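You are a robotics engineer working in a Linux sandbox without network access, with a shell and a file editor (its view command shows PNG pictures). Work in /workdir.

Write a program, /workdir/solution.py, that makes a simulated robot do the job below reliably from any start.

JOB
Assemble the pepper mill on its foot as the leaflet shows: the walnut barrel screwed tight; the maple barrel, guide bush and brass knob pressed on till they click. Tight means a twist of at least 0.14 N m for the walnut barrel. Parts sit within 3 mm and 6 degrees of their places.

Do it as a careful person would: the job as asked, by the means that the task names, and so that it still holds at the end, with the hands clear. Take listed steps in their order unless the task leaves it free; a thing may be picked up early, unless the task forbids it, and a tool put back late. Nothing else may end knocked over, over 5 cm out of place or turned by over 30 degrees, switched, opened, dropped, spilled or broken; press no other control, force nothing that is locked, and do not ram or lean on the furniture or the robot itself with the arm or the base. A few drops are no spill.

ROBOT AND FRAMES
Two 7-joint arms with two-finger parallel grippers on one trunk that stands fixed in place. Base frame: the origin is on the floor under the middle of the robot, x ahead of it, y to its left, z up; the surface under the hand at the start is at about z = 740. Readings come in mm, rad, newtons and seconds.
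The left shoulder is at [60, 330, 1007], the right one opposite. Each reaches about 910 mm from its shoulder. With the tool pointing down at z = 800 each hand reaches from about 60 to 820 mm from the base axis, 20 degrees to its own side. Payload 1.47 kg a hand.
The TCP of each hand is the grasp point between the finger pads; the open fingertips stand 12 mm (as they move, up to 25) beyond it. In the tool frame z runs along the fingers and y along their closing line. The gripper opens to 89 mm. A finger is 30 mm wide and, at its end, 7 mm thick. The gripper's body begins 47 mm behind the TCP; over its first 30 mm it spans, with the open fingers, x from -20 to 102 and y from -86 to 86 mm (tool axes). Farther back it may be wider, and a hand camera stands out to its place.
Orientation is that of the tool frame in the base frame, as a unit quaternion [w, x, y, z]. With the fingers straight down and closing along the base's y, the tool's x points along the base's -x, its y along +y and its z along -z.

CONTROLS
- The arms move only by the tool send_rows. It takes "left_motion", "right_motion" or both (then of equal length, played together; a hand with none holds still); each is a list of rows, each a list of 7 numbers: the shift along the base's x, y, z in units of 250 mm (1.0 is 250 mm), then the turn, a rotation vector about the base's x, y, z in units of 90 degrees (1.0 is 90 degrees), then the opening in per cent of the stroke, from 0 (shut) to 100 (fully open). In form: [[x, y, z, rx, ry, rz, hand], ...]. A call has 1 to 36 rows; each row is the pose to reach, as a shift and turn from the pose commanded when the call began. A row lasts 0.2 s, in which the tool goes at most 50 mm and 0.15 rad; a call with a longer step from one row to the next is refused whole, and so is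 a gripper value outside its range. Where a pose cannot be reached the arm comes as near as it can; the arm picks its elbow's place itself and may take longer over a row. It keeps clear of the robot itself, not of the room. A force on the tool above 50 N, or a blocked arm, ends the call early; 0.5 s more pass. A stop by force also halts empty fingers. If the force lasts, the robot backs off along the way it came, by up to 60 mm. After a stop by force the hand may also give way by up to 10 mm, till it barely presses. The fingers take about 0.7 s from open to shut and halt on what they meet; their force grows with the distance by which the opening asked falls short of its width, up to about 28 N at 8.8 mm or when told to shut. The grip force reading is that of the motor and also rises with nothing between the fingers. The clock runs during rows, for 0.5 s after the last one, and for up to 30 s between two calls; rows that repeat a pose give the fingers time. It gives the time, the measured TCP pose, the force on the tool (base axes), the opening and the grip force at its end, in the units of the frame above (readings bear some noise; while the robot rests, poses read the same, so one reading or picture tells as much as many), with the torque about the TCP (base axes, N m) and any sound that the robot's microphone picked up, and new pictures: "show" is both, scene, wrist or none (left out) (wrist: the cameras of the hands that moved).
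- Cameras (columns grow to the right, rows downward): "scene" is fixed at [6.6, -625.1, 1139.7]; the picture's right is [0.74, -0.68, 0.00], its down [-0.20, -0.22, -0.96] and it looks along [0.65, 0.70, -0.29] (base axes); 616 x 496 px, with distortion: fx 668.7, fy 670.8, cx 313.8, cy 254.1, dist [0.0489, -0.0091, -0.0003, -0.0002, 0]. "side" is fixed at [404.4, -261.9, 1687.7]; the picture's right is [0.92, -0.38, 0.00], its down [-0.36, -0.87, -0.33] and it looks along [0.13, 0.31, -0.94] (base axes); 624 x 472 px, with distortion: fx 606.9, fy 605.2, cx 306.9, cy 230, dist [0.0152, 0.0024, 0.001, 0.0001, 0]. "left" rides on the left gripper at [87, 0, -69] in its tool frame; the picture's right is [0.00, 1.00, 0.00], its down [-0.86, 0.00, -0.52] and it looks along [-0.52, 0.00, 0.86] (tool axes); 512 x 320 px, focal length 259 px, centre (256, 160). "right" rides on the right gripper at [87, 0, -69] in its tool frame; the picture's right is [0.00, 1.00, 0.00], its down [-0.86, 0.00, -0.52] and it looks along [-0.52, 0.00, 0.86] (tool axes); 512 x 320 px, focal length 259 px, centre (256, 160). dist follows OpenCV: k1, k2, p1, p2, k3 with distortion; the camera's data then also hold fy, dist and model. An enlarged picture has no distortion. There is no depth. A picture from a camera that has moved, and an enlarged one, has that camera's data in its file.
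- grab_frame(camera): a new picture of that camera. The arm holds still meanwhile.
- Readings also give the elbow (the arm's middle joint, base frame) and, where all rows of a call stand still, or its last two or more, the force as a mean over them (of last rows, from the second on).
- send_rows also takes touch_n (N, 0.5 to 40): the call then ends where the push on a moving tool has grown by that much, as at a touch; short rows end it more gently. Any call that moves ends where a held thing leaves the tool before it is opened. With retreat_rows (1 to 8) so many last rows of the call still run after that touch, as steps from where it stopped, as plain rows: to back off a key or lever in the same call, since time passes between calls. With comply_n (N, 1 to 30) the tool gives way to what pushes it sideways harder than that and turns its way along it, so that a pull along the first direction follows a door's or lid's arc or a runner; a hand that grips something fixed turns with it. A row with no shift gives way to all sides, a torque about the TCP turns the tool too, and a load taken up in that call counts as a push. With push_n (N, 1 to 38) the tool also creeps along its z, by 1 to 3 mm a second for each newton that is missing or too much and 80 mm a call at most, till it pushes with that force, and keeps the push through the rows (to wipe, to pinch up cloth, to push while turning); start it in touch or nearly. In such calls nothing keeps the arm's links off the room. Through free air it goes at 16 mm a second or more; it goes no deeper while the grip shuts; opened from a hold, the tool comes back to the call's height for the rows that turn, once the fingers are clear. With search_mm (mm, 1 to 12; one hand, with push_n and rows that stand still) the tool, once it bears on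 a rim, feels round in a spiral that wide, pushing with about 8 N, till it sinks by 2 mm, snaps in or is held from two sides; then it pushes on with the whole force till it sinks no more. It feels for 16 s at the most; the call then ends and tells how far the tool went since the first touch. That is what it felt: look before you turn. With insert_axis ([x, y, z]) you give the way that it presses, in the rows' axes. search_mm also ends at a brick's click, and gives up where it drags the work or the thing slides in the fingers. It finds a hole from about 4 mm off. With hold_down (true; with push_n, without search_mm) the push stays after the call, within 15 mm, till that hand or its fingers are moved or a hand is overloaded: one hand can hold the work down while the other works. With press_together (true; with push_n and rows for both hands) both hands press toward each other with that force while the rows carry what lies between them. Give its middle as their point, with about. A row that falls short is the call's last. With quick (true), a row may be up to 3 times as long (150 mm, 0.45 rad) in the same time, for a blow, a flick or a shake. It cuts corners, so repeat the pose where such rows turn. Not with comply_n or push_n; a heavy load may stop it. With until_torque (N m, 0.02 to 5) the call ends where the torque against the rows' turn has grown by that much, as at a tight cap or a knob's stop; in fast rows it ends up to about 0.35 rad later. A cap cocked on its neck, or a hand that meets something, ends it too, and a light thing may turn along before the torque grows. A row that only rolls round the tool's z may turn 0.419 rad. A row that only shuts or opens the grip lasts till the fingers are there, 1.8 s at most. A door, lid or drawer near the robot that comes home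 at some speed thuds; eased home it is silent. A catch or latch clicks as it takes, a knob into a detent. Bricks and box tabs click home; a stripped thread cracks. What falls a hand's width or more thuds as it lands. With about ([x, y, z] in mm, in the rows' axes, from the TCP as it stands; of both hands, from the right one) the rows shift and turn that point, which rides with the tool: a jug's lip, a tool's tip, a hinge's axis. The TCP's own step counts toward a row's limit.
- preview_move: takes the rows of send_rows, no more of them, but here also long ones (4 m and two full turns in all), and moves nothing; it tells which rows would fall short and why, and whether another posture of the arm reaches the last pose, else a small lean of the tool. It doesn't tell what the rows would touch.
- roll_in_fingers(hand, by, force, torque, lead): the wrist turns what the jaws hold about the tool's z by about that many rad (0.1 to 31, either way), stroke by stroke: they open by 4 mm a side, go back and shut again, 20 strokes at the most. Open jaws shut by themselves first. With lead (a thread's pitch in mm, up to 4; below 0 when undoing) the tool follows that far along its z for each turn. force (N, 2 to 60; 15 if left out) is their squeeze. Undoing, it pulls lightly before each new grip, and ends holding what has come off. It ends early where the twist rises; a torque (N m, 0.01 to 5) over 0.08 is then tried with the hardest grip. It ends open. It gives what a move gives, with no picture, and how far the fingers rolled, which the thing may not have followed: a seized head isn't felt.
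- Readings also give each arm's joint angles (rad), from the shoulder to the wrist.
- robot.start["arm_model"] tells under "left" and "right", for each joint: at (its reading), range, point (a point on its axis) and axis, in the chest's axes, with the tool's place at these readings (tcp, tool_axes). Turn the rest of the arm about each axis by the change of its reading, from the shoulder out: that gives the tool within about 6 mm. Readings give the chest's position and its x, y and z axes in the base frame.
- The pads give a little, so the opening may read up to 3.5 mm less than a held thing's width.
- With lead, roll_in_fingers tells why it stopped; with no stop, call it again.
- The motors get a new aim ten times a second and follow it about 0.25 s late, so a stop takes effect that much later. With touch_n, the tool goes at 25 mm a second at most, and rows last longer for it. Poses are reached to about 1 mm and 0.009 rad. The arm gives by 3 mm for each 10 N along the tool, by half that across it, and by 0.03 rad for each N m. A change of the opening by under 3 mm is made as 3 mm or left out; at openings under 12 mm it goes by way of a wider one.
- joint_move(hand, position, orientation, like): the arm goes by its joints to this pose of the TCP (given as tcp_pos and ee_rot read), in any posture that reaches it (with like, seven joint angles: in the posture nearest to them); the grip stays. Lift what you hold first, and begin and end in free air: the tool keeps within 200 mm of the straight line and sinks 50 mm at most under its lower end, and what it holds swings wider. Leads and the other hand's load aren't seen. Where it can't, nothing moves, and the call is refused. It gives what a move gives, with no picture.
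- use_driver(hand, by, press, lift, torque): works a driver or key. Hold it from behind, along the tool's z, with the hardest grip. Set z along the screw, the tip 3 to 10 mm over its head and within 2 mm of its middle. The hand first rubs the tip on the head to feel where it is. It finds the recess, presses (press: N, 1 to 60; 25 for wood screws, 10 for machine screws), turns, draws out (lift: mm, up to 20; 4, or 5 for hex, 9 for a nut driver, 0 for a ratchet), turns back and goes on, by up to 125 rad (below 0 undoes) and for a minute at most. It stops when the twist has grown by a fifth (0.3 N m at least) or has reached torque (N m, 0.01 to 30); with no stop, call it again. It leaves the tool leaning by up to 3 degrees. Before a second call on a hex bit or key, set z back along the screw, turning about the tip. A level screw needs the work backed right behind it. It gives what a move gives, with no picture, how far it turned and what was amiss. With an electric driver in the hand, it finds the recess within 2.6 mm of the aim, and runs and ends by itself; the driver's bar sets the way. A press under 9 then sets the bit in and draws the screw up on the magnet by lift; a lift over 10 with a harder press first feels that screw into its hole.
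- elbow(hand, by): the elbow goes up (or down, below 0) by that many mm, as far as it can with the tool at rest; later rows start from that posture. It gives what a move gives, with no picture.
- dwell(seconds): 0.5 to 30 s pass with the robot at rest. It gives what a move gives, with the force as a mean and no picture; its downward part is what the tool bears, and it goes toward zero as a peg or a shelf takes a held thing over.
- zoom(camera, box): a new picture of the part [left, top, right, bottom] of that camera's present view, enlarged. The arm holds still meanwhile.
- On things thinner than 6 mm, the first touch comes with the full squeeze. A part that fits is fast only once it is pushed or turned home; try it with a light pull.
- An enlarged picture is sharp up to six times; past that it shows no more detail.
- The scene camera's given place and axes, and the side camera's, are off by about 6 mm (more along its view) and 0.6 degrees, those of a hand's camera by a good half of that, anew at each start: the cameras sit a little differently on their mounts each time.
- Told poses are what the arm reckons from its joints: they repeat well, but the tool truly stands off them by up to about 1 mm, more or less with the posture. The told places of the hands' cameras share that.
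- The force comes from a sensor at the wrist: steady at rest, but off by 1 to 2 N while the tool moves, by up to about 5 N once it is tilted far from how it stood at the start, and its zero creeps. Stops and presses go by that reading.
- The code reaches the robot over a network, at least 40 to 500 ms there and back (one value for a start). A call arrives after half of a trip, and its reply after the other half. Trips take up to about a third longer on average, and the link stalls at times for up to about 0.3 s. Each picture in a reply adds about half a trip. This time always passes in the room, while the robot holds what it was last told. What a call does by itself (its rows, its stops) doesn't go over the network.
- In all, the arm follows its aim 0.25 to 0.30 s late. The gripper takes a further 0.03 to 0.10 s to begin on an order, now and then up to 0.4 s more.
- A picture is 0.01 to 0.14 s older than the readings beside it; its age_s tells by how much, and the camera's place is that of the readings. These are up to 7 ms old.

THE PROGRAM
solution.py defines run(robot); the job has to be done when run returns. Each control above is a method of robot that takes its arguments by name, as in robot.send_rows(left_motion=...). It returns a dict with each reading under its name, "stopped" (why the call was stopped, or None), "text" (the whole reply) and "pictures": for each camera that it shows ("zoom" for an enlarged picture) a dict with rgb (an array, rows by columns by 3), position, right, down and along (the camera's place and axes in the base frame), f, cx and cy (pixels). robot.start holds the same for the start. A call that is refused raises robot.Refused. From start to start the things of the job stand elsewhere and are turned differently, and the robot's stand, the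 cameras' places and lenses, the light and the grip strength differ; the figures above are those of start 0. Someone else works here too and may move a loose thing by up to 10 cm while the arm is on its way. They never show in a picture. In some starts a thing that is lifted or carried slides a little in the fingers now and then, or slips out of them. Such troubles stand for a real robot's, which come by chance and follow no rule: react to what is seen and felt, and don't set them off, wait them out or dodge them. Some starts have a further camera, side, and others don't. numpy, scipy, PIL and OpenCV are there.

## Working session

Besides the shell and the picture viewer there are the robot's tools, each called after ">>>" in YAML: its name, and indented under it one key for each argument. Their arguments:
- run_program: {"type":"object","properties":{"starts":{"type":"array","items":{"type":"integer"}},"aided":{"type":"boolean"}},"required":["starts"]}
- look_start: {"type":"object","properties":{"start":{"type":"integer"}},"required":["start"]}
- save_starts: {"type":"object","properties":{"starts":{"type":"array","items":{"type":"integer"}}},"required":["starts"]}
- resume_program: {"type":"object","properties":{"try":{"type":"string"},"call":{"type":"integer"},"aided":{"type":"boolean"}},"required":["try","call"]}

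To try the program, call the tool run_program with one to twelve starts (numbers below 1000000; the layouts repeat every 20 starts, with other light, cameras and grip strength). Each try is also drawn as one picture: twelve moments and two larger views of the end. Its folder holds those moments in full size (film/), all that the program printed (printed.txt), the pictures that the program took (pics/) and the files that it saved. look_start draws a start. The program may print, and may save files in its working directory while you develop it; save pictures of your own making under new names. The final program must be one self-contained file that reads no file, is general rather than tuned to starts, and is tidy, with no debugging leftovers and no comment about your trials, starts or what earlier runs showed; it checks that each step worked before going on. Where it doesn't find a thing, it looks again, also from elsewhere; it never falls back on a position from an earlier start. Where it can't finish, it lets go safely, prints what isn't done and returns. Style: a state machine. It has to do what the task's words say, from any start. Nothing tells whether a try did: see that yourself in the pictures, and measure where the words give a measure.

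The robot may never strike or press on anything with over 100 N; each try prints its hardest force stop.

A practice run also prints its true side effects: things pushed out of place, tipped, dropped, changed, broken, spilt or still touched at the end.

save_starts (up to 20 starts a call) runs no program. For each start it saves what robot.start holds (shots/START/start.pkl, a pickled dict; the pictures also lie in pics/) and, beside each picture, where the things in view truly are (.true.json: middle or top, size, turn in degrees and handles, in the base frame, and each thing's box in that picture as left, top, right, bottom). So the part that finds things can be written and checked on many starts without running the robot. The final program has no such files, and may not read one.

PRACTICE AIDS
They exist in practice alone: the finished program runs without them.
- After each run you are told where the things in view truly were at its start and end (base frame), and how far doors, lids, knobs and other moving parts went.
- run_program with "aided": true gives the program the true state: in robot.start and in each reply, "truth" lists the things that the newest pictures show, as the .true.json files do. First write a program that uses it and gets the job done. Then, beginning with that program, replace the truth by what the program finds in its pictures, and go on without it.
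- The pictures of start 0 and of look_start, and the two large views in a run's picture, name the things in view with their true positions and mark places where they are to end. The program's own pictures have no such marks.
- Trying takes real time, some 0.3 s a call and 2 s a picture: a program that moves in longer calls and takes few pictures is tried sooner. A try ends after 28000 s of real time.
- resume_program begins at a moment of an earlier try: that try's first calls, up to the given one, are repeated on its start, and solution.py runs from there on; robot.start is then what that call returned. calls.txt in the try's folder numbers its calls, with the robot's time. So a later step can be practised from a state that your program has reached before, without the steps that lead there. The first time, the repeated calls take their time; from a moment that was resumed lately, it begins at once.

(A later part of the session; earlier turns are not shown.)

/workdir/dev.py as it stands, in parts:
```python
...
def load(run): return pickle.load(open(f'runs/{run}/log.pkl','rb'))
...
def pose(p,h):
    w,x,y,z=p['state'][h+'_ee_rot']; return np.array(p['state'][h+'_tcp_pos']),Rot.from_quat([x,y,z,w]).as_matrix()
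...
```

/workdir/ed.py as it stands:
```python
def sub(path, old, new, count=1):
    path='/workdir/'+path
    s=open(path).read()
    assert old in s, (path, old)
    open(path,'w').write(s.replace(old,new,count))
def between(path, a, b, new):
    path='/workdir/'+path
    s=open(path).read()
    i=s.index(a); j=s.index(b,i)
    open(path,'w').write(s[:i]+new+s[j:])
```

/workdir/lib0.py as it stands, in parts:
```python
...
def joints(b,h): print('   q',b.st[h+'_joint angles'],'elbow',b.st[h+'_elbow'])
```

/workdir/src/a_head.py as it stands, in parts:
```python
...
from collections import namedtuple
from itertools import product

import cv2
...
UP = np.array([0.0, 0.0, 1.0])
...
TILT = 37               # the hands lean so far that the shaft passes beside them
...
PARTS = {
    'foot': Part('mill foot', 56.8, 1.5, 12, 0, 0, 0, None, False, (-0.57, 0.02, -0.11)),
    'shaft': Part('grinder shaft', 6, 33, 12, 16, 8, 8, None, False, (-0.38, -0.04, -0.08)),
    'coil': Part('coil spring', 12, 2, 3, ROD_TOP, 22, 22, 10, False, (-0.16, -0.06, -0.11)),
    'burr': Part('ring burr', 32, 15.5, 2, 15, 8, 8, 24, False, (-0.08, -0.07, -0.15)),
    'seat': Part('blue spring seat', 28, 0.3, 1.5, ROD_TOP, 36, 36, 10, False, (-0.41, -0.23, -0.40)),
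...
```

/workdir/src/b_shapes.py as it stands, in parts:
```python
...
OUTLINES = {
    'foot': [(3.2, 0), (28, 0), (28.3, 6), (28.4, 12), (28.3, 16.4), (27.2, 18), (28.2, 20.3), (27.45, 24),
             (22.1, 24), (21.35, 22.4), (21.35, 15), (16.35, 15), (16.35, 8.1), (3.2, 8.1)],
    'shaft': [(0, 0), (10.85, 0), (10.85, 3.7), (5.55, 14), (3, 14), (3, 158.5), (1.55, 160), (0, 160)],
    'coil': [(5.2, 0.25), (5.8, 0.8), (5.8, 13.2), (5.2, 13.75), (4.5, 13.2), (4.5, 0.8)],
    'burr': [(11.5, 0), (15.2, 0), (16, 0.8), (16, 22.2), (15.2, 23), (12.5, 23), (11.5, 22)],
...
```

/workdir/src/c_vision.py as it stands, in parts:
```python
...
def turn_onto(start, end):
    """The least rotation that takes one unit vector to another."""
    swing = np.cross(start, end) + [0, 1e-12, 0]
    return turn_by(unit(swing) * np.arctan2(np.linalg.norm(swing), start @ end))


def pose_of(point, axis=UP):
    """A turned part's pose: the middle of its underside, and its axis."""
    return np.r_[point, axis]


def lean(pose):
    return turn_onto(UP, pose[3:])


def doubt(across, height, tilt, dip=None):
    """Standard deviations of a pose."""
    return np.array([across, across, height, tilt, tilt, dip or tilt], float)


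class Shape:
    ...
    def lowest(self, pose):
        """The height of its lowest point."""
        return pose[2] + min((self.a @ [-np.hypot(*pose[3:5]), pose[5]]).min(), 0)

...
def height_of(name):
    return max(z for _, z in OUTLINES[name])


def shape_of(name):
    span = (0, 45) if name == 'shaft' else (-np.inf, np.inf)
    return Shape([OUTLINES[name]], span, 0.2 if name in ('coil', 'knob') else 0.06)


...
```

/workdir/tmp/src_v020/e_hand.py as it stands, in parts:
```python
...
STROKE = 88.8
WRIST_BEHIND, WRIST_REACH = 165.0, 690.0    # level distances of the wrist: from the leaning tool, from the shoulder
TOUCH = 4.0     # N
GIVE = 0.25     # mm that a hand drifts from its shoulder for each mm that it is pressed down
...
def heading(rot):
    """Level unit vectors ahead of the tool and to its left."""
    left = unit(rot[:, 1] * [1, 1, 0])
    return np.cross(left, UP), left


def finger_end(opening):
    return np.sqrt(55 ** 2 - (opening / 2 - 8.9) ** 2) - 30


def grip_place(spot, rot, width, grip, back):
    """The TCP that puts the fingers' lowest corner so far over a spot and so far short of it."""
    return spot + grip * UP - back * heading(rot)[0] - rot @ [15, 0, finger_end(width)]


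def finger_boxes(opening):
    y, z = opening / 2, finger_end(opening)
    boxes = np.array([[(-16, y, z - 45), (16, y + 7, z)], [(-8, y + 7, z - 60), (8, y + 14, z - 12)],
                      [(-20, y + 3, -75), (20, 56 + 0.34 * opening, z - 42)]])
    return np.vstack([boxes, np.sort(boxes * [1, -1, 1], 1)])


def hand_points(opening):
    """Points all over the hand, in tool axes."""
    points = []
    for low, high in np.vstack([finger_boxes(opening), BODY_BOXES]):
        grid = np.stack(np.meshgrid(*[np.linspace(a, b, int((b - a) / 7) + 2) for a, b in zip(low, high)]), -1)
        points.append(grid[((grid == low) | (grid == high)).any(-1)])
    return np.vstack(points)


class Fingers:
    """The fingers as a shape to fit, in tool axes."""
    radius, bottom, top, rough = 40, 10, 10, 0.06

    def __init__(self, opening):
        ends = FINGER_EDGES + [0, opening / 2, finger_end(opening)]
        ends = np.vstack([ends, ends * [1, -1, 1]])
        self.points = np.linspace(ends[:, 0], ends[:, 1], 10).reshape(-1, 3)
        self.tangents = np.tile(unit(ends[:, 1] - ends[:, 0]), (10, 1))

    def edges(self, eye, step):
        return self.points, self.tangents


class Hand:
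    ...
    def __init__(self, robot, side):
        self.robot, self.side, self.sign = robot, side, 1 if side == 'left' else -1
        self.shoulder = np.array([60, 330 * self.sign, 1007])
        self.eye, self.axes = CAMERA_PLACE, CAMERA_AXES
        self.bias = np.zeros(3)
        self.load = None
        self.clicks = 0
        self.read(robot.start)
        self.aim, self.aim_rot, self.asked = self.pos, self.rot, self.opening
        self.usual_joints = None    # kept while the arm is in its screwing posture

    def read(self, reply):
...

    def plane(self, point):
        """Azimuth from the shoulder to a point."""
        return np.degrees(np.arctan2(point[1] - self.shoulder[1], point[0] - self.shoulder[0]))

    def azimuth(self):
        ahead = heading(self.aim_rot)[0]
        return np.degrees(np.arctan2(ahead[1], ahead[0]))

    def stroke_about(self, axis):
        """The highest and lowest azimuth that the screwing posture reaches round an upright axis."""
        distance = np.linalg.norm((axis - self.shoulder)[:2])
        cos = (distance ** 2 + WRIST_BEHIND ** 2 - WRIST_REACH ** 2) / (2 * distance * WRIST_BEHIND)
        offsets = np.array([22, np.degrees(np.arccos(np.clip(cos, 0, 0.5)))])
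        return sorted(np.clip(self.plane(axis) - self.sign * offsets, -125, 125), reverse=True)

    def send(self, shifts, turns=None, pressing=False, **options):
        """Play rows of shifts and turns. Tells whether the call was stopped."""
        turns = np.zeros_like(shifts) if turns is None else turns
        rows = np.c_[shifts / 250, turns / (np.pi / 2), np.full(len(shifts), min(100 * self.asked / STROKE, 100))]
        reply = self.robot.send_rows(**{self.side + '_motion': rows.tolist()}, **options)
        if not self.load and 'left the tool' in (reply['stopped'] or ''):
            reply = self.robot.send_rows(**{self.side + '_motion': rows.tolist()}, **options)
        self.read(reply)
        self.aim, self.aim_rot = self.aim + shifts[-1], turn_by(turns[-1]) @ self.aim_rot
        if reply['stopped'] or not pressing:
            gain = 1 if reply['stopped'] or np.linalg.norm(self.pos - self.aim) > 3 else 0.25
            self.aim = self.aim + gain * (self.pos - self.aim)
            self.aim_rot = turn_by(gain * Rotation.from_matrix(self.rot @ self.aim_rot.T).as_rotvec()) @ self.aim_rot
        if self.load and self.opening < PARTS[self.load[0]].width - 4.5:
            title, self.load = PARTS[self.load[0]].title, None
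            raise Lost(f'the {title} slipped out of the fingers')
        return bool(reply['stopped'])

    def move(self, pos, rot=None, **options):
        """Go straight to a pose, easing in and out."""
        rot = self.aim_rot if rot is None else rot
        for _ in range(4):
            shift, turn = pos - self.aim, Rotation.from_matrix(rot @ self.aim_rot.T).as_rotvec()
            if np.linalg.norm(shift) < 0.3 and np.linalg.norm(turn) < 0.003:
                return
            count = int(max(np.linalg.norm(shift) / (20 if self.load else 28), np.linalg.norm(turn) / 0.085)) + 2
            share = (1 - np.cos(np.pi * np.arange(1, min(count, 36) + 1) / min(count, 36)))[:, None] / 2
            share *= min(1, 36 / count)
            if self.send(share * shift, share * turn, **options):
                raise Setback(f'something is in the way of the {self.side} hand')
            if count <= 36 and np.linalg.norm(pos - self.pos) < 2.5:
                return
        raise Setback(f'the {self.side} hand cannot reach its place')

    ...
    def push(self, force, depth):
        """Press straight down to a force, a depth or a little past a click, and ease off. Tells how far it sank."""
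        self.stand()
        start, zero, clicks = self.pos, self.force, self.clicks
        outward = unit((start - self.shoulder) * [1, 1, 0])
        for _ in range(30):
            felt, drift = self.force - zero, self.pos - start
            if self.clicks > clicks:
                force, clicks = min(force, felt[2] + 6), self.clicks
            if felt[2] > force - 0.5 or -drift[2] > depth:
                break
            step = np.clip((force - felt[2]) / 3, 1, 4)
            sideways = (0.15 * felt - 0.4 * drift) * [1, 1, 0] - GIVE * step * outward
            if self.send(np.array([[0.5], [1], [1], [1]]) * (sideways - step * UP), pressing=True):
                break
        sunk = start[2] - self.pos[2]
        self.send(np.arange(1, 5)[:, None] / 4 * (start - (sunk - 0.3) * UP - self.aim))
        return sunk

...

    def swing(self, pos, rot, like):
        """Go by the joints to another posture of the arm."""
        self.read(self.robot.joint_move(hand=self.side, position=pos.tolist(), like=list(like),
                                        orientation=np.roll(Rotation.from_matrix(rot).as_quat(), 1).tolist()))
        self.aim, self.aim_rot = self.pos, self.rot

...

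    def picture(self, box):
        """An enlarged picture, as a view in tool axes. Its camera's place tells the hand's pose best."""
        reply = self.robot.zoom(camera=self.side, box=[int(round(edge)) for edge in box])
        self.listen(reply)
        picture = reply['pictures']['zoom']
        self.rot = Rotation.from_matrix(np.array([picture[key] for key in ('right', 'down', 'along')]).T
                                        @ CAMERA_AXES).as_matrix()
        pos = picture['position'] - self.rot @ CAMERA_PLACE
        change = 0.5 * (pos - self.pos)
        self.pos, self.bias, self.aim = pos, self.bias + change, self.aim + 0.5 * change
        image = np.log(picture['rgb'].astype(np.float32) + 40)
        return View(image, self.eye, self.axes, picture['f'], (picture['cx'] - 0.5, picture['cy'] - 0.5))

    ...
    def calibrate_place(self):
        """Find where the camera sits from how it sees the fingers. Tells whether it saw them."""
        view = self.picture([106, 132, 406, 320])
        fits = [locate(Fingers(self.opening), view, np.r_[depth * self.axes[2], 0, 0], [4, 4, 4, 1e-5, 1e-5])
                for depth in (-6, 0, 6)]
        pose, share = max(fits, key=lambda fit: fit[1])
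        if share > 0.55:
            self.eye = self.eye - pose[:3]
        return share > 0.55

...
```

```bash
cd /workdir && python3 - <<'EOF'
from ed import *
p = 'src/e_hand.py'
sub(p, '''WRIST_BEHIND, WRIST_REACH = 165.0, 690.0    # level distances of the wrist: from the leaning tool, from the shoulder
''', '''WRIST_BEHIND, WRIST_REACH = 274.0, 690.0    # the wrist's distance from the TCP, and its greatest from the shoulder
''')
sub(p, '''def finger_end(opening):''', '''def azimuth_of(vector):
    return np.degrees(np.arctan2(vector[1], vector[0]))


def finger_end(opening):''')
sub(p, '''def finger_boxes(opening):''', '''def grasp(name, pose, rot, higher=0.0):
    """The tool's pose, near rot, that grips a part: standing, upside down, or lying along the tool's heading."""
    part, axis = PARTS[name], pose[3:]
    if abs(axis[2]) > 0.7:
        spot, grip = (pose[:3], part.grip) if axis[2] > 0 else (pose[:3] + height_of(name) * axis, 0.5)
        turn = turn_onto(UP, np.sign(axis[2]) * axis)
        return spot + turn @ grip_place(np.zeros(3), rot, part.width, grip + higher, part.back), turn @ rot
    spot = pose[:3] + axis * max(part.grip + part.back * np.tan(np.radians(TILT)), min(height_of(name) - 5, 9))
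    height = spot[2] - shape_of(name).lowest(pose) - 0.7
    if rot[2, 0] < 0.3:
        return spot + 15 * axis - rot @ [0, 0, finger_end(part.width) - min(height, 10)], rot
    return spot - rot @ [min(height / rot[2, 0] - 15, 12), 0, finger_end(part.width)], rot


def finger_boxes(opening):''')
sub(p, '''class Fingers:''', '''def part_points(name, pose):
    """Points all over a part, the shaft's stub included."""
    outline = np.array([(3, -7)] * (name == 'shaft') + OUTLINES[name])
    r, z = np.linspace(outline[:-1], outline[1:], 8).reshape(-1, 2).T
    rings = [np.c_[r * np.cos(phi), r * np.sin(phi), z] for phi in np.arange(8) * np.pi / 4]
    return np.vstack(rings) @ lean(pose).T + pose[:3]


class Fingers(Shape):''')
sub(p, '''        self.clicks = 0
        self.read(robot.start)
        self.aim, self.aim_rot, self.asked = self.pos, self.rot, self.opening
        self.usual_joints = None    # kept while the arm is in its screwing posture
''', '''        self.clicks = 0
        self.shove = np.zeros(3)    # the sideways force felt in pushes
        self.read(robot.start)
        self.aim, self.aim_rot, self.asked = self.pos, self.rot, self.opening
''')
between(p, '    def plane(self, point):', '    def send(', '''    def plane(self, point):
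        """Azimuth of the arm's plane: from the shoulder to a point."""
        return azimuth_of(point - self.shoulder)

    def azimuth(self):
        return azimuth_of(heading(self.aim_rot)[0])

    def turn(self, pos, rot):
        """How far the tool's heading is turned inward from the arm's plane. The last joint stops short of 0 and 360."""
        return self.sign * (azimuth_of(heading(rot)[0]) - self.plane(pos)) % 360

    def attitude(self, place, turn, tilt=TILT):
        return attitude(self.plane(place) + self.sign * turn, tilt)

    def downward(self, place):
        """Pointing down, with the camera looking as nearly ahead as the last joint allows."""
        return self.attitude(place, max(25, -self.sign * self.plane(place)), 0)

    def strain(self, pos, rot):
        """By how much a pose, or the way up from it, is beyond what the arm does well."""
        wrist, turn = pos - WRIST_BEHIND * rot[:, 2], abs(self.turn(pos, rot) - 180)
        least, most = (0, 155) if abs(rot[2, 0]) < 0.3 else (90, 165) if rot[2, 0] < 0 else (35, 105)
        return max(0, least - turn, turn - most, abs(wrist[1]) - 430, 200 - np.linalg.norm(wrist - self.shoulder),
                   np.linalg.norm(wrist + 200 * UP - self.shoulder) - WRIST_REACH)

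    def stroke_about(self, axis):
        """The highest and lowest azimuth that the hand, turned outward, reaches round an upright axis."""
        distance, behind = np.linalg.norm((axis - self.shoulder)[:2]), WRIST_BEHIND * np.sin(np.radians(TILT))
        cos = (distance ** 2 + behind ** 2 - WRIST_REACH ** 2) / (2 * distance * behind)
        offsets = np.array([22, np.degrees(np.arccos(np.clip(cos, 0, 0.5)))])
        return sorted(np.clip(self.plane(axis) - self.sign * offsets, -125, 125), reverse=True)

''')
sub(p, '''        if self.load and self.opening < PARTS[self.load[0]].width - 4.5:
''', '''        if self.load and self.is_empty(self.load[0]):
''')
sub(p, '''    def move(self, pos, rot=None, **options):''', '''    def is_empty(self, name):
        """Whether the fingers have shut further than the part would let them."""
        return self.opening < max(PARTS[name].width - 4.5, self.asked + 0.8)

    def move(self, pos, rot=None, **options):''')
sub(p, '''            felt, drift = self.force - zero, self.pos - start
''', '''            felt, drift = self.force - zero, self.pos - start
            self.shove = self.shove + felt * [1, 1, 0]
''')
between(p, '    def swing(self, pos, rot, like):', '    def picture(', '''    def swing(self, rot):
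        """Go by the joints to an attitude at the same place, in the posture that has the elbow up."""
        wrist = self.aim - WRIST_BEHIND * rot[:, 2]
        like = [-self.sign * np.radians(self.plane(wrist)), 0.2, 0, 1.9, 0, 1, np.radians(self.turn(self.aim, rot) - 180)]
        self.read(self.robot.joint_move(hand=self.side, position=self.aim.tolist(), like=like,
                                        orientation=np.roll(Rotation.from_matrix(rot).as_quat(), 1).tolist()))
        self.aim, self.aim_rot = self.pos, self.rot

    def settle(self, rot):
        """Bring the elbow back up if it has wandered, and if the arm can do that here."""
        if abs(self.joints[2]) > 0.5:
            with suppress(self.robot.Refused):
                self.swing(rot)

    def hold(self, name, pose):
        """Note where a part with that pose sits in the tool."""
        self.load = name, (pose[:3] - self.pos) @ self.rot, pose[3:] @ self.rot

    def load_pose(self):
        return pose_of(self.pos + self.rot @ self.load[1], self.rot @ self.load[2])

    def carrying(self, pose, rot):
        """The tool's pose, near rot, that gives the load a pose."""
        rot = turn_onto(rot @ self.load[2], pose[3:]) @ rot
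        return pose[:3] - rot @ self.load[1], rot

    def points(self):
        """Points of the hand and its load, in tool axes."""
        points = hand_points(max(self.opening, self.asked))
        return np.vstack([points, part_points(self.load[0], pose_of(*self.load[1:]))]) if self.load else points

''')
sub(p, '''np.r_[depth * self.axes[2], 0, 0], [4, 4, 4, 1e-5, 1e-5])''', '''pose_of(depth * self.axes[2]), doubt(4, 4, 1e-5))''')
sub(p, '''def hand_points(opening):
    """Points all over the hand, in tool axes."""
''', '''@lru_cache(maxsize=64)
def hand_points(opening):
    """Points all over the hand, in tool axes."""
''')
sub('src/a_head.py', 'from itertools import product\n', 'from contextlib import suppress\nfrom functools import lru_cache\nfrom itertools import product\n')
EOF
```

```text
(no output)
```

```bash
cd /workdir && ls -la . src src_dev tmp | head -100 && wc -l src/*.py src_dev/*.py && cat src/a_head.py src/b_shapes.py
```

```text
.:
total 268
drwxr-xr-x  9 agent agent  4096 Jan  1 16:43 .
drwxr-xr-x 22 root  root   4096 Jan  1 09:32 ..
-rw-r--r--  1 agent agent  4307 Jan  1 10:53 ba.py
-rw-r--r--  1 agent agent  3668 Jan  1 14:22 bench.py
-rwxr-xr-x  1 agent agent   197 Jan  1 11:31 build.sh
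-rw-r--r--  1 agent agent  1078 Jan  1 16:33 calls.py
-rw-r--r--  1 agent agent   794 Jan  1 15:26 cmp.py
-rw-r--r--  1 agent agent  1378 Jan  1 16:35 ctl.py
-rw-r--r--  1 agent agent  1543 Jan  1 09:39 dev.py
-rw-r--r--  1 agent agent  1078 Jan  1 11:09 dv.py
-rw-r--r--  1 agent agent  1018 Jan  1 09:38 e1.py
-rw-r--r--  1 agent agent  1211 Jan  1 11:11 e10.py
-rw-r--r--  1 agent agent  1449 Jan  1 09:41 e2.py
-rw-r--r--  1 agent agent   867 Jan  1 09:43 e3.py
-rw-r--r--  1 agent agent  3025 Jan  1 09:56 e3lib.py
-rw-r--r--  1 agent agent   638 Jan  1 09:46 e4.py
-rw-r--r--  1 agent agent   858 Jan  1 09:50 e5.py
-rw-r--r--  1 agent agent  1587 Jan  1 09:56 e6.py
-rw-r--r--  1 agent agent  1623 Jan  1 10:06 e7.py
-rw-r--r--  1 agent agent  1449 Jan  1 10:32 e8.py
-rw-r--r--  1 agent agent  1878 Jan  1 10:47 e9.py
-rw-r--r--  1 agent agent   323 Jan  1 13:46 ed.py
-rw-r--r--  1 agent agent   811 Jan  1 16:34 elbows.py
-rw-r--r--  1 agent agent  2373 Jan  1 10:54 fing.py
-rw-r--r--  1 agent agent   830 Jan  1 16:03 inhand.py
-rw-r--r--  1 agent agent  1307 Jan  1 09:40 kin0.py
-rw-r--r--  1 agent agent   522 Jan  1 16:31 lasttruth.py
-rw-r--r--  1 agent agent  4130 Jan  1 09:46 lib0.py
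-rw-r--r--  1 agent agent   553 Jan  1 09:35 mont.py
drwxr-xr-x  2 agent agent  4096 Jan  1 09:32 pics
-rw-r--r--  1 agent agent  1257 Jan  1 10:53 prof0.py
-rw-r--r--  1 agent agent  1924 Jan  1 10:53 prof1.py
-rw-r--r--  1 agent agent  1079 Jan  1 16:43 reach.py
-rw-r--r--  1 agent agent  3259 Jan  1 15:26 refit.py
-rw-r--r--  1 agent agent  2703 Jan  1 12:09 replay.py
drwxr-xr-x 43 agent agent  4096 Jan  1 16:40 runs
drwxr-xr-x 22 agent agent  4096 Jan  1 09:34 shots
-rw-r--r--  1 agent agent   984 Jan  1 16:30 slips.py
-rw-r--r--  1 agent agent 65037 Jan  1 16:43 solution.py
drwxr-xr-x  2 agent agent  4096 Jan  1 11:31 src
drwxr-xr-x  2 agent agent  4096 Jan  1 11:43 src_dev
drwxr-xr-x  3 agent agent  4096 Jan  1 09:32 start0
-rw-r--r--  1 agent agent  1242 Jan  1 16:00 summ.py
-rw-r--r--  1 agent agent   490 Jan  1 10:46 t1.py
-rw-r--r--  1 agent agent   954 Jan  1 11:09 t2.py
-rw-r--r--  1 agent agent  1120 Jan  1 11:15 t3.py
-rw-r--r--  1 agent agent   970 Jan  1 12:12 t4.py
-rw-r--r--  1 agent agent  1261 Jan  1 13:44 t5.py
drwxr-xr-x  6 agent agent  4096 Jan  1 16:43 tmp

src:
total 84
drwxr-xr-x 2 agent agent  4096 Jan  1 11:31 .
drwxr-xr-x 9 agent agent  4096 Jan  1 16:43 ..
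-rw-r--r-- 1 agent agent  2516 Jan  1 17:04 a_head.py
-rw-r--r-- 1 agent agent  1962 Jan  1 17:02 b_shapes.py
-rw-r--r-- 1 agent agent 14440 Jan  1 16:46 c_vision.py
-rw-r--r-- 1 agent agent  4898 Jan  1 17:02 d_survey.py
-rw-r--r-- 1 agent agent 17206 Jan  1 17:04 e_hand.py
-rw-r--r-- 1 agent agent 24334 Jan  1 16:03 f_job.py

src_dev:
total 16
drwxr-xr-x 2 agent agent 4096 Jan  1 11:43 .
drwxr-xr-x 9 agent agent 4096 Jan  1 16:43 ..
-rw-r--r-- 1 agent agent 4399 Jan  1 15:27 z_dev.py

tmp:
total 7708
drwxr-xr-x 6 agent agent    4096 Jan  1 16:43 .
drwxr-xr-x 9 agent agent    4096 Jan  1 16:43 ..
-rw-r--r-- 1 agent agent 2632193 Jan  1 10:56 a.png
-rw-r--r-- 1 agent agent 2664061 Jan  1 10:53 b.png
-rw-r--r-- 1 agent agent    7051 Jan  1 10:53 ba.pkl
drwxr-xr-x 2 agent agent    4096 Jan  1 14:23 bench
drwxr-xr-x 2 agent agent   12288 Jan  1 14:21 fit
-rw-r--r-- 1 agent agent 1938036 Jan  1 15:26 s.png
-rw-r--r-- 1 agent agent  600450 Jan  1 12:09 s1.png
drwxr-xr-x 2 agent agent    4096 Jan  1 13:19 src_bak1
drwxr-xr-x 2 agent agent    4096 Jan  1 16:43 src_v020
-rw-r--r-- 1 agent agent       0 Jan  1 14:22 trace.txt
-rw-r--r-- 1 agent agent    4399 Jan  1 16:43 z_dev_v020.py
   43 src/a_head.py
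   25 src/b_shapes.py
  283 src/c_vision.py
   98 src/d_survey.py
  332 src/e_hand.py
  487 src/f_job.py
   83 src_dev/z_dev.py
 1351 total
"""Assembles the pepper mill on its foot, in the order of the leaflet.

The hand cameras find every part by fitting its turned outline to the edges in a picture.
A state machine then takes each part through pick, aim, lower, screw or press, and check.
Lengths are in mm; places are in the base frame unless they are said to be in the tool's.
"""

from collections import namedtuple
from contextlib import suppress
from functools import lru_cache
from itertools import product

import cv2
import numpy as np
from scipy.spatial.transform import Rotation

UP = np.array([0.0, 0.0, 1.0])
TABLE_HEIGHT = 740.0
BOARD_HEIGHT = 754.0    # measured again with each part
TILT = 37               # the hands lean so far that the shaft passes beside them
ROD_TOP = 168.0         # the shaft's tip over the foot's underside
PITCH = 2.5             # of the walnut barrel's thread
TIGHT = 0.18            # N m, with a margin over the 0.14 asked for
HARDEST_PRESS = 40.0    # N

# width: between the fingers. grip, back: the fingers' lowest corner over the part's underside and short of its
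# axis. entry, rest, home: its underside over the foot's where it starts to engage, where its weight takes it and
# where it ends. straddle: the opening that sets the fingertips on its top. tint: see tint_of.
Part = namedtuple('Part', 'title width grip back entry rest home straddle clicks tint')
PARTS = {
    'foot': Part('mill foot', 56.8, 1.5, 12, 0, 0, 0, None, False, (-0.57, 0.02, -0.11)),
    'shaft': Part('grinder shaft', 6, 33, 12, 16, 8, 8, None, False, (-0.38, -0.04, -0.08)),
    'coil': Part('coil spring', 12, 2, 3, ROD_TOP, 22, 22, 10, False, (-0.16, -0.06, -0.11)),
    'burr': Part('ring burr', 32, 15.5, 2, 15, 8, 8, 24, False, (-0.08, -0.07, -0.15)),
    'seat': Part('blue spring seat', 28, 0.3, 1.5, ROD_TOP, 36, 36, 10, False, (-0.41, -0.23, -0.40)),
    'walnut': Part('walnut barrel', 33.8, 53.5, 3, 32, 20, 15, 24, False, (-0.61, 0.01, -0.10)),
    'band': Part('purple band', 47, 0.3, 1, 84, 67, 67, 37, False, (-0.31, 0.04, -0.17)),
    'maple': Part('maple barrel', 53, 22, 3, 84, 83, 75, 28, True, (-0.06, -0.03, -0.04)),
    'bush': Part('guide bush', 32, 7.3, 1.5, ROD_TOP, 112, 110, 12, True, (-0.51, -0.09, -0.19)),
    'head': Part('domed head', 55, 4, 2, ROD_TOP, 117, 117, 10, False, (-0.47, 0.03, -0.10)),
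    'collar': Part('steel collar', 26, 0.3, 1, ROD_TOP, 151, 151, 10, False, (-0.11, -0.07, -0.14)),
    'knob': Part('brass knob', 20, 2, 2, ROD_TOP, 161, 159, 0, True, (-0.25, 0.05, 0.16)),
}

DOMED = ('head', 'knob')        # their outlines hardly show a lean
REVERSIBLE = ('coil', 'band')   # the same either way up

# (radius, height) outlines in mm, from each part's underside; the shaft's from the underside of its cone.
OUTLINES = {
    'foot': [(3.2, 0), (28, 0), (28.3, 6), (28.4, 12), (28.3, 16.4), (27.2, 18), (28.2, 20.3), (27.45, 24),
             (22.1, 24), (21.35, 22.4), (21.35, 15), (16.35, 15), (16.35, 8.1), (3.2, 8.1)],
    'shaft': [(0, 0), (10.85, 0), (10.85, 3.7), (5.55, 14), (3, 14), (3, 158.5), (1.55, 160), (0, 160)],
    'coil': [(5.2, 0.25), (5.8, 0.8), (5.8, 13.2), (5.2, 13.75), (4.5, 13.2), (4.5, 0.8)],
    'burr': [(11.5, 0), (15.2, 0), (16, 0.8), (16, 22.2), (15.2, 23), (12.5, 23), (11.5, 22)],
    'seat': [(3.3, 0), (13.6, 0), (14, 0.4), (14, 8), (12.5, 8), (12.5, 2), (6, 2), (6, 8), (3.3, 8)],
    'walnut': [(17, 0), (20.3, 0), (20.3, 8.9), (27.35, 8.9), (27.5, 13.5), (26.2, 19.6), (25, 25), (24, 30),
               (23.2, 35), (22.3, 40), (22, 47), (22.45, 52), (16.9, 52), (16.9, 68), (15.9, 69), (12.25, 69),
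               (12.25, 40), (17, 30)],
    'band': [(18.1, 0), (22.7, 0), (23.45, 0.8), (23.45, 7.2), (22.7, 8), (18.1, 8), (17.25, 7.2), (17.25, 0.8)],
    'maple': [(17.1, 0), (22.5, 0), (22.75, 6), (23.05, 10), (23.7, 14), (24.6, 19), (25.7, 24), (26.6, 32),
              (26.4, 37), (25.6, 42), (13.15, 42), (12.35, 41.1), (12.35, 14), (17.1, 14)],
    'bush': [(3.3, 0), (11, 0), (11.9, 0.9), (11.9, 7), (16, 7), (16, 15), (15, 16), (3.3, 16)],
    'head': [(3.4, 0), (22.9, 0), (25.05, 3.2), (26.2, 5.5), (27.1, 8.5), (27.4, 12), (27.2, 16), (26.5, 20.8),
             (24.6, 25.7), (22.65, 28.55), (20.45, 30.85), (17.65, 32.5), (14, 34), (3.4, 34)],
    'collar': [(3.25, 0), (12.2, 0), (13, 0.8), (13, 7.2), (12.2, 8), (4.45, 8), (3.25, 6.7)],
    'knob': [(3, 0), (9.5, 0), (9.95, 0.5), (9.95, 12.9), (9.35, 14.7), (8.6, 16.3), (5.3, 18.45), (0, 19.05),
             (0, 10), (3, 10)],
}
```

```bash
cd /workdir && cat src/c_vision.py
```

```text
# ---------------------------------------------------------------- geometry and edge fitting

def unit(v):
    return v / np.linalg.norm(v, axis=-1, keepdims=True)


def turn_by(rotvec):
    return Rotation.from_rotvec(rotvec).as_matrix()


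def turn_onto(start, end):
    """The least rotation that takes one unit vector to another."""
    swing = np.cross(start, end) + [0, 1e-12, 0]
    return turn_by(unit(swing) * np.arctan2(np.linalg.norm(swing), start @ end))


def pose_of(point, axis=UP):
    """A turned part's pose: the middle of its underside, and its axis."""
    return np.r_[point, axis]


def lean(pose):
    return turn_onto(UP, pose[3:])


def doubt(across, height, tilt, dip=None):
    """Standard deviations of a pose."""
    return np.array([across, across, height, tilt, tilt, dip or tilt], float)


class Shape:
    """A turned body, given by closed outlines that run up their outer side.

    Only its span of heights is fitted. rough tells how far the real edges may lie off the outlines.
    """

    def __init__(self, loops, span=(-np.inf, np.inf), rough=0.06):
        self.rough = rough
        loops = [np.array(loop, float) for loop in loops]
        self.a = np.vstack(loops)
        self.b = np.vstack([np.roll(loop, -1, 0) for loop in loops])
        before = np.vstack([np.roll(loop, 1, 0) for loop in loops])
        self.normal = unit((self.b - self.a) @ [[0, -1], [1, 0]])
        self.normal_before = unit((self.a - before) @ [[0, -1], [1, 0]])
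        self.crease = (self.normal * self.normal_before).sum(1) < np.cos(np.radians(38))
        self.bottom, self.top = np.clip(span, self.a[:, 1].min(), self.a[:, 1].max())
        self.radius = self.a[(self.a[:, 1] >= self.bottom) & (self.a[:, 1] <= self.top), 0].max()

    def middle(self, pose):
        return pose[:3] + pose[3:] * (self.top + self.bottom) / 2

    def lowest(self, pose):
        """The height of its lowest point."""
        return pose[2] + min((self.a @ [-np.hypot(*pose[3:5]), pose[5]]).min(), 0)

    def resting(self, spot, axis):
        """Its pose when it rests with its middle over a spot and its axis turned so."""
        pose = pose_of(np.zeros(3), axis)
        return pose_of(spot - np.r_[self.middle(pose)[:2], self.lowest(pose)], axis)

    def hull(self, pose):
        """Points on the ends of the cylinder round the span."""
        phi = np.arange(16) * np.pi / 8
        ring = self.radius * np.c_[np.cos(phi), np.sin(phi), 0 * phi]
        return np.vstack([ring + self.bottom * UP, ring + self.top * UP]) @ lean(pose).T + pose[:3]

    def hides(self, points, eye):
        """Which of the points the body hides from the eye (all in its own frame)."""
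        way = unit(eye - points)
        nr, nz = self.normal.T
        rest = (self.normal * self.a).sum(1) - nz * points[:, 2:]
        qa = nr ** 2 * (way[:, :2] ** 2).sum(1)[:, None] - (nz * way[:, 2:]) ** 2 + 1e-12
        qb = nr ** 2 * (points[:, :2] * way[:, :2]).sum(1)[:, None] + rest * nz * way[:, 2:]
        qc = nr ** 2 * (points[:, :2] ** 2).sum(1)[:, None] - rest ** 2
        root = np.sqrt(np.maximum(qb ** 2 - qa * qc, 0))
        side = self.b - self.a
        hidden = np.zeros(len(points), bool)
        for t in ((root - qb) / qa, (-root - qb) / qa):
            dr = np.hypot(points[:, :1] + t * way[:, :1], points[:, 1:2] + t * way[:, 1:2]) - self.a[:, 0]
            dz = points[:, 2:] + t * way[:, 2:] - self.a[:, 1]
            along = (dr * side[:, 0] + dz * side[:, 1]) / (side ** 2).sum(1)
            hidden |= ((t > 0.1) & (abs(dr * nr + dz * nz) < 1e-3) & (along >= 0) & (along <= 1)).any(1)
        return hidden

    def edges(self, eye, step):
        """Points and tangents of the silhouettes and creases that the eye sees."""
        reach, bearing = np.hypot(eye[0], eye[1]), np.arctan2(eye[1], eye[0])
        rows = []
        for a, b, n, m, crease in zip(self.a, self.b, self.normal, self.normal_before, self.crease):
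            count = int(2 * np.pi * a[0] / step)
            phi = (np.arange(count) + 0.5) * 2 * np.pi / max(count, 1)
            front = [k[0] * (reach * np.cos(phi) - a[0]) + k[1] * (eye[2] - a[1]) > 0 for k in (n, m)]
            phi = phi[(front[0] != front[1]) | (crease & front[0])]
            rows.append(np.c_[phi, np.tile([*a, *unit(n + m), 0, 0, 1], (len(phi), 1))])
            if abs(n[0]) > 0.01 and max(a[0], b[0]) > 0:
                cos = (n[0] * a[0] - n[1] * (eye[2] - a[1])) / (n[0] * reach)
                count = int(np.linalg.norm(b - a) / step + 0.5)
                if abs(cos) < 1 and count:
                    line = a + (np.arange(count)[:, None] + 0.5) / count * (b - a)
                    for phi in (np.arccos(cos), -np.arccos(cos)):
                        rows.append(np.c_[np.full(count, phi), line, np.tile([*n, *unit(b - a), 0], (count, 1))])
        rows = np.vstack(rows)
        phi, r, z, nr, nz, tr, tz, tphi = rows[(rows[:, 2] >= self.bottom) & (rows[:, 2] <= self.top)].T
        c, s = np.cos(phi + bearing), np.sin(phi + bearing)
        points = np.c_[r * c, r * s, z]
        tangents = np.c_[tr * c - tphi * s, tr * s + tphi * c, tz]
        seen = ~self.hides(points + 0.04 * np.c_[nr * c, nr * s, nz], eye)
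        return points[seen], tangents[seen]


def height_of(name):
    return max(z for _, z in OUTLINES[name])


def shape_of(name):
    span = (0, 45) if name == 'shaft' else (-np.inf, np.inf)
    return Shape([OUTLINES[name]], span, 0.2 if name in ('coil', 'knob') else 0.06)


def stack_of(heights, span=(-np.inf, np.inf)):
    return Shape([np.array(OUTLINES[name]) + [0, height] for name, height in heights.items()], span)


class View:
    """A picture, its camera's place, and a test for what stands in the camera's way."""

    def __init__(self, image, eye, axes, focal, centre, blocked=None):
        self.image, self.eye, self.axes, self.focal, self.centre = image, eye, axes, focal, np.array(centre)
        self.blocked = blocked or (lambda points: np.zeros(len(points), bool))
        self.size = np.array(image.shape[1::-1])
        self.smooth = cv2.GaussianBlur(image, (0, 0), 0.9)
        self.gx, self.gy = (cv2.Sobel(self.smooth, cv2.CV_32F, *d, ksize=1, scale=0.5) for d in ((1, 0), (0, 1)))
        self.faint = max(1.6 * float(np.median(np.linalg.norm(np.dstack([self.gx, self.gy]), axis=2))), 0.008)
        self._half = self._maps = None

    def behind(self, shape, pose):
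        """This view, with what the shape at that pose hides left out as well."""
        turn = lean(pose)

        def blocked(points):
            return self.blocked(points) | shape.hides((points - pose[:3]) @ turn, (self.eye - pose[:3]) @ turn)
        return View(self.image, self.eye, self.axes, self.focal, self.centre, blocked)

    def halved(self, times):
        if times == 0:
            return self
        if self._half is None:
            image = cv2.resize(self.image, None, fx=0.5, fy=0.5, interpolation=cv2.INTER_AREA)
            self._half = View(image, self.eye, self.axes, self.focal / 2, (self.centre - 0.5) / 2, self.blocked)
        return self._half.halved(times - 1)

    def project(self, points):
        d = (points - self.eye) @ self.axes.T
        return self.focal * d[..., :2] / d[..., 2:] + self.centre

    def ray(self, pixels):
        d = (np.asarray(pixels, float) - self.centre) / self.focal
        return d @ self.axes[:2] + self.axes[2]

    def on_level(self, pixels, z):
        ray = self.ray(pixels)
        return self.eye + ray * (z - self.eye[2]) / ray[..., 2:]

    def mm_per_pixel(self, point):
        return max((point - self.eye) @ self.axes[2], 20.0) / self.focal

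    def inside(self, pixels, margin=3):
        return ((pixels > margin) & (pixels < self.size - 1 - margin)).all(-1)

    def sample(self, pixels):
        pixels = pixels.astype(np.float32)
        return cv2.remap(self.smooth, pixels[..., 0], pixels[..., 1], cv2.INTER_LINEAR, borderMode=cv2.BORDER_REPLICATE)

    def trace(self, points, tangents):
        """Pixels and normals of edge points, their drawn length, and how they move with the points."""
        pixels = self.project(points)
        depth = (points - self.eye) @ self.axes[2]
        slope = (self.focal * self.axes[:2] - (pixels - self.centre)[:, :, None] * self.axes[2]) / depth[:, None, None]
        drawn = np.einsum('nij,nj->ni', slope, tangents)
        length = np.linalg.norm(drawn, axis=1) + 1e-9
        normals = drawn[:, ::-1] * [1, -1] / length[:, None]
        return pixels, normals, length * depth / self.focal, np.einsum('ni,nij->nj', normals, slope)

    def nearest_edges(self, pixels, normals, reach):
        """Offset of the likeliest edge along each normal, and its strength from 0 to 1."""
        k = np.arange(-reach - 2, reach + 3.0)
        line = pixels[:, None] + k[:, None] * normals[:, None]
        sideways = (normals[:, ::-1] * [1, -1])[:, None]
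        colour = sum(self.sample(line + j * sideways) for j in (-1.5, 0, 1.5)) / 3
        rise = np.linalg.norm(colour[:, 2:] - colour[:, :-2], axis=2) / 2
        left, mid, right = rise[:, :-2], rise[:, 1:-1], rise[:, 2:]
        strength = mid ** 2 / (mid ** 2 + self.faint ** 2) * ((mid >= left) & (mid > right))
        offset = k[2:-2] + 0.5 * (right - left) / np.maximum(2 * mid - left - right, 1e-6)
        best = np.arange(len(pixels)), (strength * mid ** 0.25 * np.exp(-(k[2:-2] / reach) ** 2)).argmax(1)
        return np.clip(offset[best], -reach, reach), strength[best]

    def shift_scores(self, pixels, normals, weights, reach):
        """How well the edge points match, for each whole shift of up to reach pixels."""
        if self._maps is None:
            self._maps = []
            for angle in np.arange(12) * np.pi / 12:
                c, s = np.cos(angle), np.sin(angle)
                across = np.linalg.norm(c * self.gx + s * self.gy, axis=2)
                rise = np.maximum(across - 1.5 * np.linalg.norm(c * self.gy - s * self.gx, axis=2), 0)
                self._maps.append((rise / (rise + 1.5 * self.faint)).astype(np.float32))
        total = np.zeros((2 * reach + 1, 2 * reach + 1), np.float32)
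        bins = np.rint(np.arctan2(normals[:, 1], normals[:, 0]) * 12 / np.pi).astype(int) % 12
        for (u, v), k, weight in zip(np.rint(pixels).astype(int) - reach, bins, weights):
            part = self._maps[k][max(v, 0):max(v + 2 * reach + 1, 0), max(u, 0):max(u + 2 * reach + 1, 0)]
            total[max(-v, 0):max(-v, 0) + part.shape[0], max(-u, 0):max(-u, 0) + part.shape[1]] += weight * part
        return total / max(weights.sum(), 1e-9)


def visible_edges(shape, pose, view, spacing=4.0):
    turn = lean(pose)
    points, tangents = shape.edges((view.eye - pose[:3]) @ turn, spacing * view.mm_per_pixel(pose[:3]))
    points, tangents = points @ turn.T + pose[:3], tangents @ turn.T
    free = ~view.blocked(points)
    return points[free], tangents[free]


def matched(view, points, tangents, reach):
    """Edge points in the picture with their offsets, robust weights, slopes and the share that matches."""
    pixels, normals, length, slope = view.trace(points, tangents)
    keep = view.inside(pixels)
    if keep.sum() < 6:
        return points[:0], np.zeros(0), np.zeros(0), slope[:0], 0.0
    offset, strength = view.nearest_edges(pixels[keep], normals[keep], reach)
    weight = length[keep] * strength * np.maximum(1 - (offset / (reach + 0.3)) ** 2, 0) ** 2
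    share = weight.sum() / length[keep].sum()
    return points[keep], offset, weight * 120 / max(length[keep].sum(), 30), slope[keep], share


def refine(shape, view, pose, mean, sigma, reaches):
    """Pull a pose onto the edges in a view. Gives the pose and the share of its edges that match."""
    share = 0.0
    for reach in reaches:
        points, offset, weight, slope, share = matched(view, *visible_edges(shape, pose, view), reach)
        jacobian = np.c_[slope, np.cross(np.cross(points - pose[:3], slope), pose[3:])]
        pose = pose + np.linalg.solve(np.diag(sigma ** -2.0) + jacobian.T @ (weight[:, None] * jacobian),
                                      (mean - pose) / sigma ** 2 + jacobian.T @ (weight * offset))
        pose[3:] = unit(pose[3:])
    return pose, share


def peaks(scores, count):
    rows, columns = np.nonzero(scores == cv2.dilate(scores, np.ones((5, 5), np.uint8)))
    order = np.argsort(-scores[rows, columns])[:count]
    return np.c_[columns[order], rows[order]]


def locate(shape, view, mean, sigma, thorough=True):
    """Search a view for a shape near a pose. Gives the best pose and its share of matching edges."""
    middle = shape.middle(mean)
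    width = max(2 * shape.radius, 14) / view.mm_per_pixel(middle)
    finest = int(np.clip(np.log2(1.5 * shape.rough / view.mm_per_pixel(middle)), 0, 2))
    top = int(np.clip(np.log2(width / 44), finest, 2))
    coarse = view.halved(top)
    pixels, normals, length, _ = coarse.trace(*visible_edges(shape, mean, coarse, 2.0))
    reach = int(min(3 * sigma[:3].max() / coarse.mm_per_pixel(middle), 60)) + 2
    grid = np.stack(np.meshgrid(*[np.arange(-reach, reach + 1)] * 2), -1)
    rays = unit(coarse.ray(coarse.project(middle) + grid))
    depth = (rays * (middle - view.eye) / sigma[:3] ** 2).sum(-1) / (rays ** 2 / sigma[:3] ** 2).sum(-1)
    shifts = view.eye + rays * depth[..., None] - middle
    scores = coarse.shift_scores(pixels, normals, length, reach) - 0.006 * ((shifts / sigma[:3]) ** 2).sum(-1)

    def fit(pose, first):
        for level in range(first, finest - 1, -1):
            reaches = (3, 3, 2, 2) if level == first else (3, 2, 2)
            pose, share = refine(shape, view.halved(level), pose, mean, sigma, reaches)
        return share - 0.006 * (((pose - mean) / sigma) ** 2).sum(), pose, share

    starts = [mean + np.r_[shifts[v, u], 0, 0, 0] for u, v in peaks(scores.astype(np.float32), 4)]
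    fits = [fit(pose, top) for pose in starts] + [fit(pose, max(top - 1, finest)) for pose in (mean, starts[0])]
    _, best, share = max(fits, key=lambda found: found[0])
    if thorough and share < 0.8:
        step = 3 * view.halved(finest).mm_per_pixel(middle)
        deeper = (middle - view.eye) * min(step / max(shape.radius, (shape.top - shape.bottom) / 2), 0.03)
        hops = (deeper, step * view.axes[1], step * view.axes[0])
        fits += [fit(np.r_[best[:3] + sign * hop, mean[3:]], finest) for hop in hops for sign in (1, -1)]
    return max(fits, key=lambda found: found[0])[1:]
```

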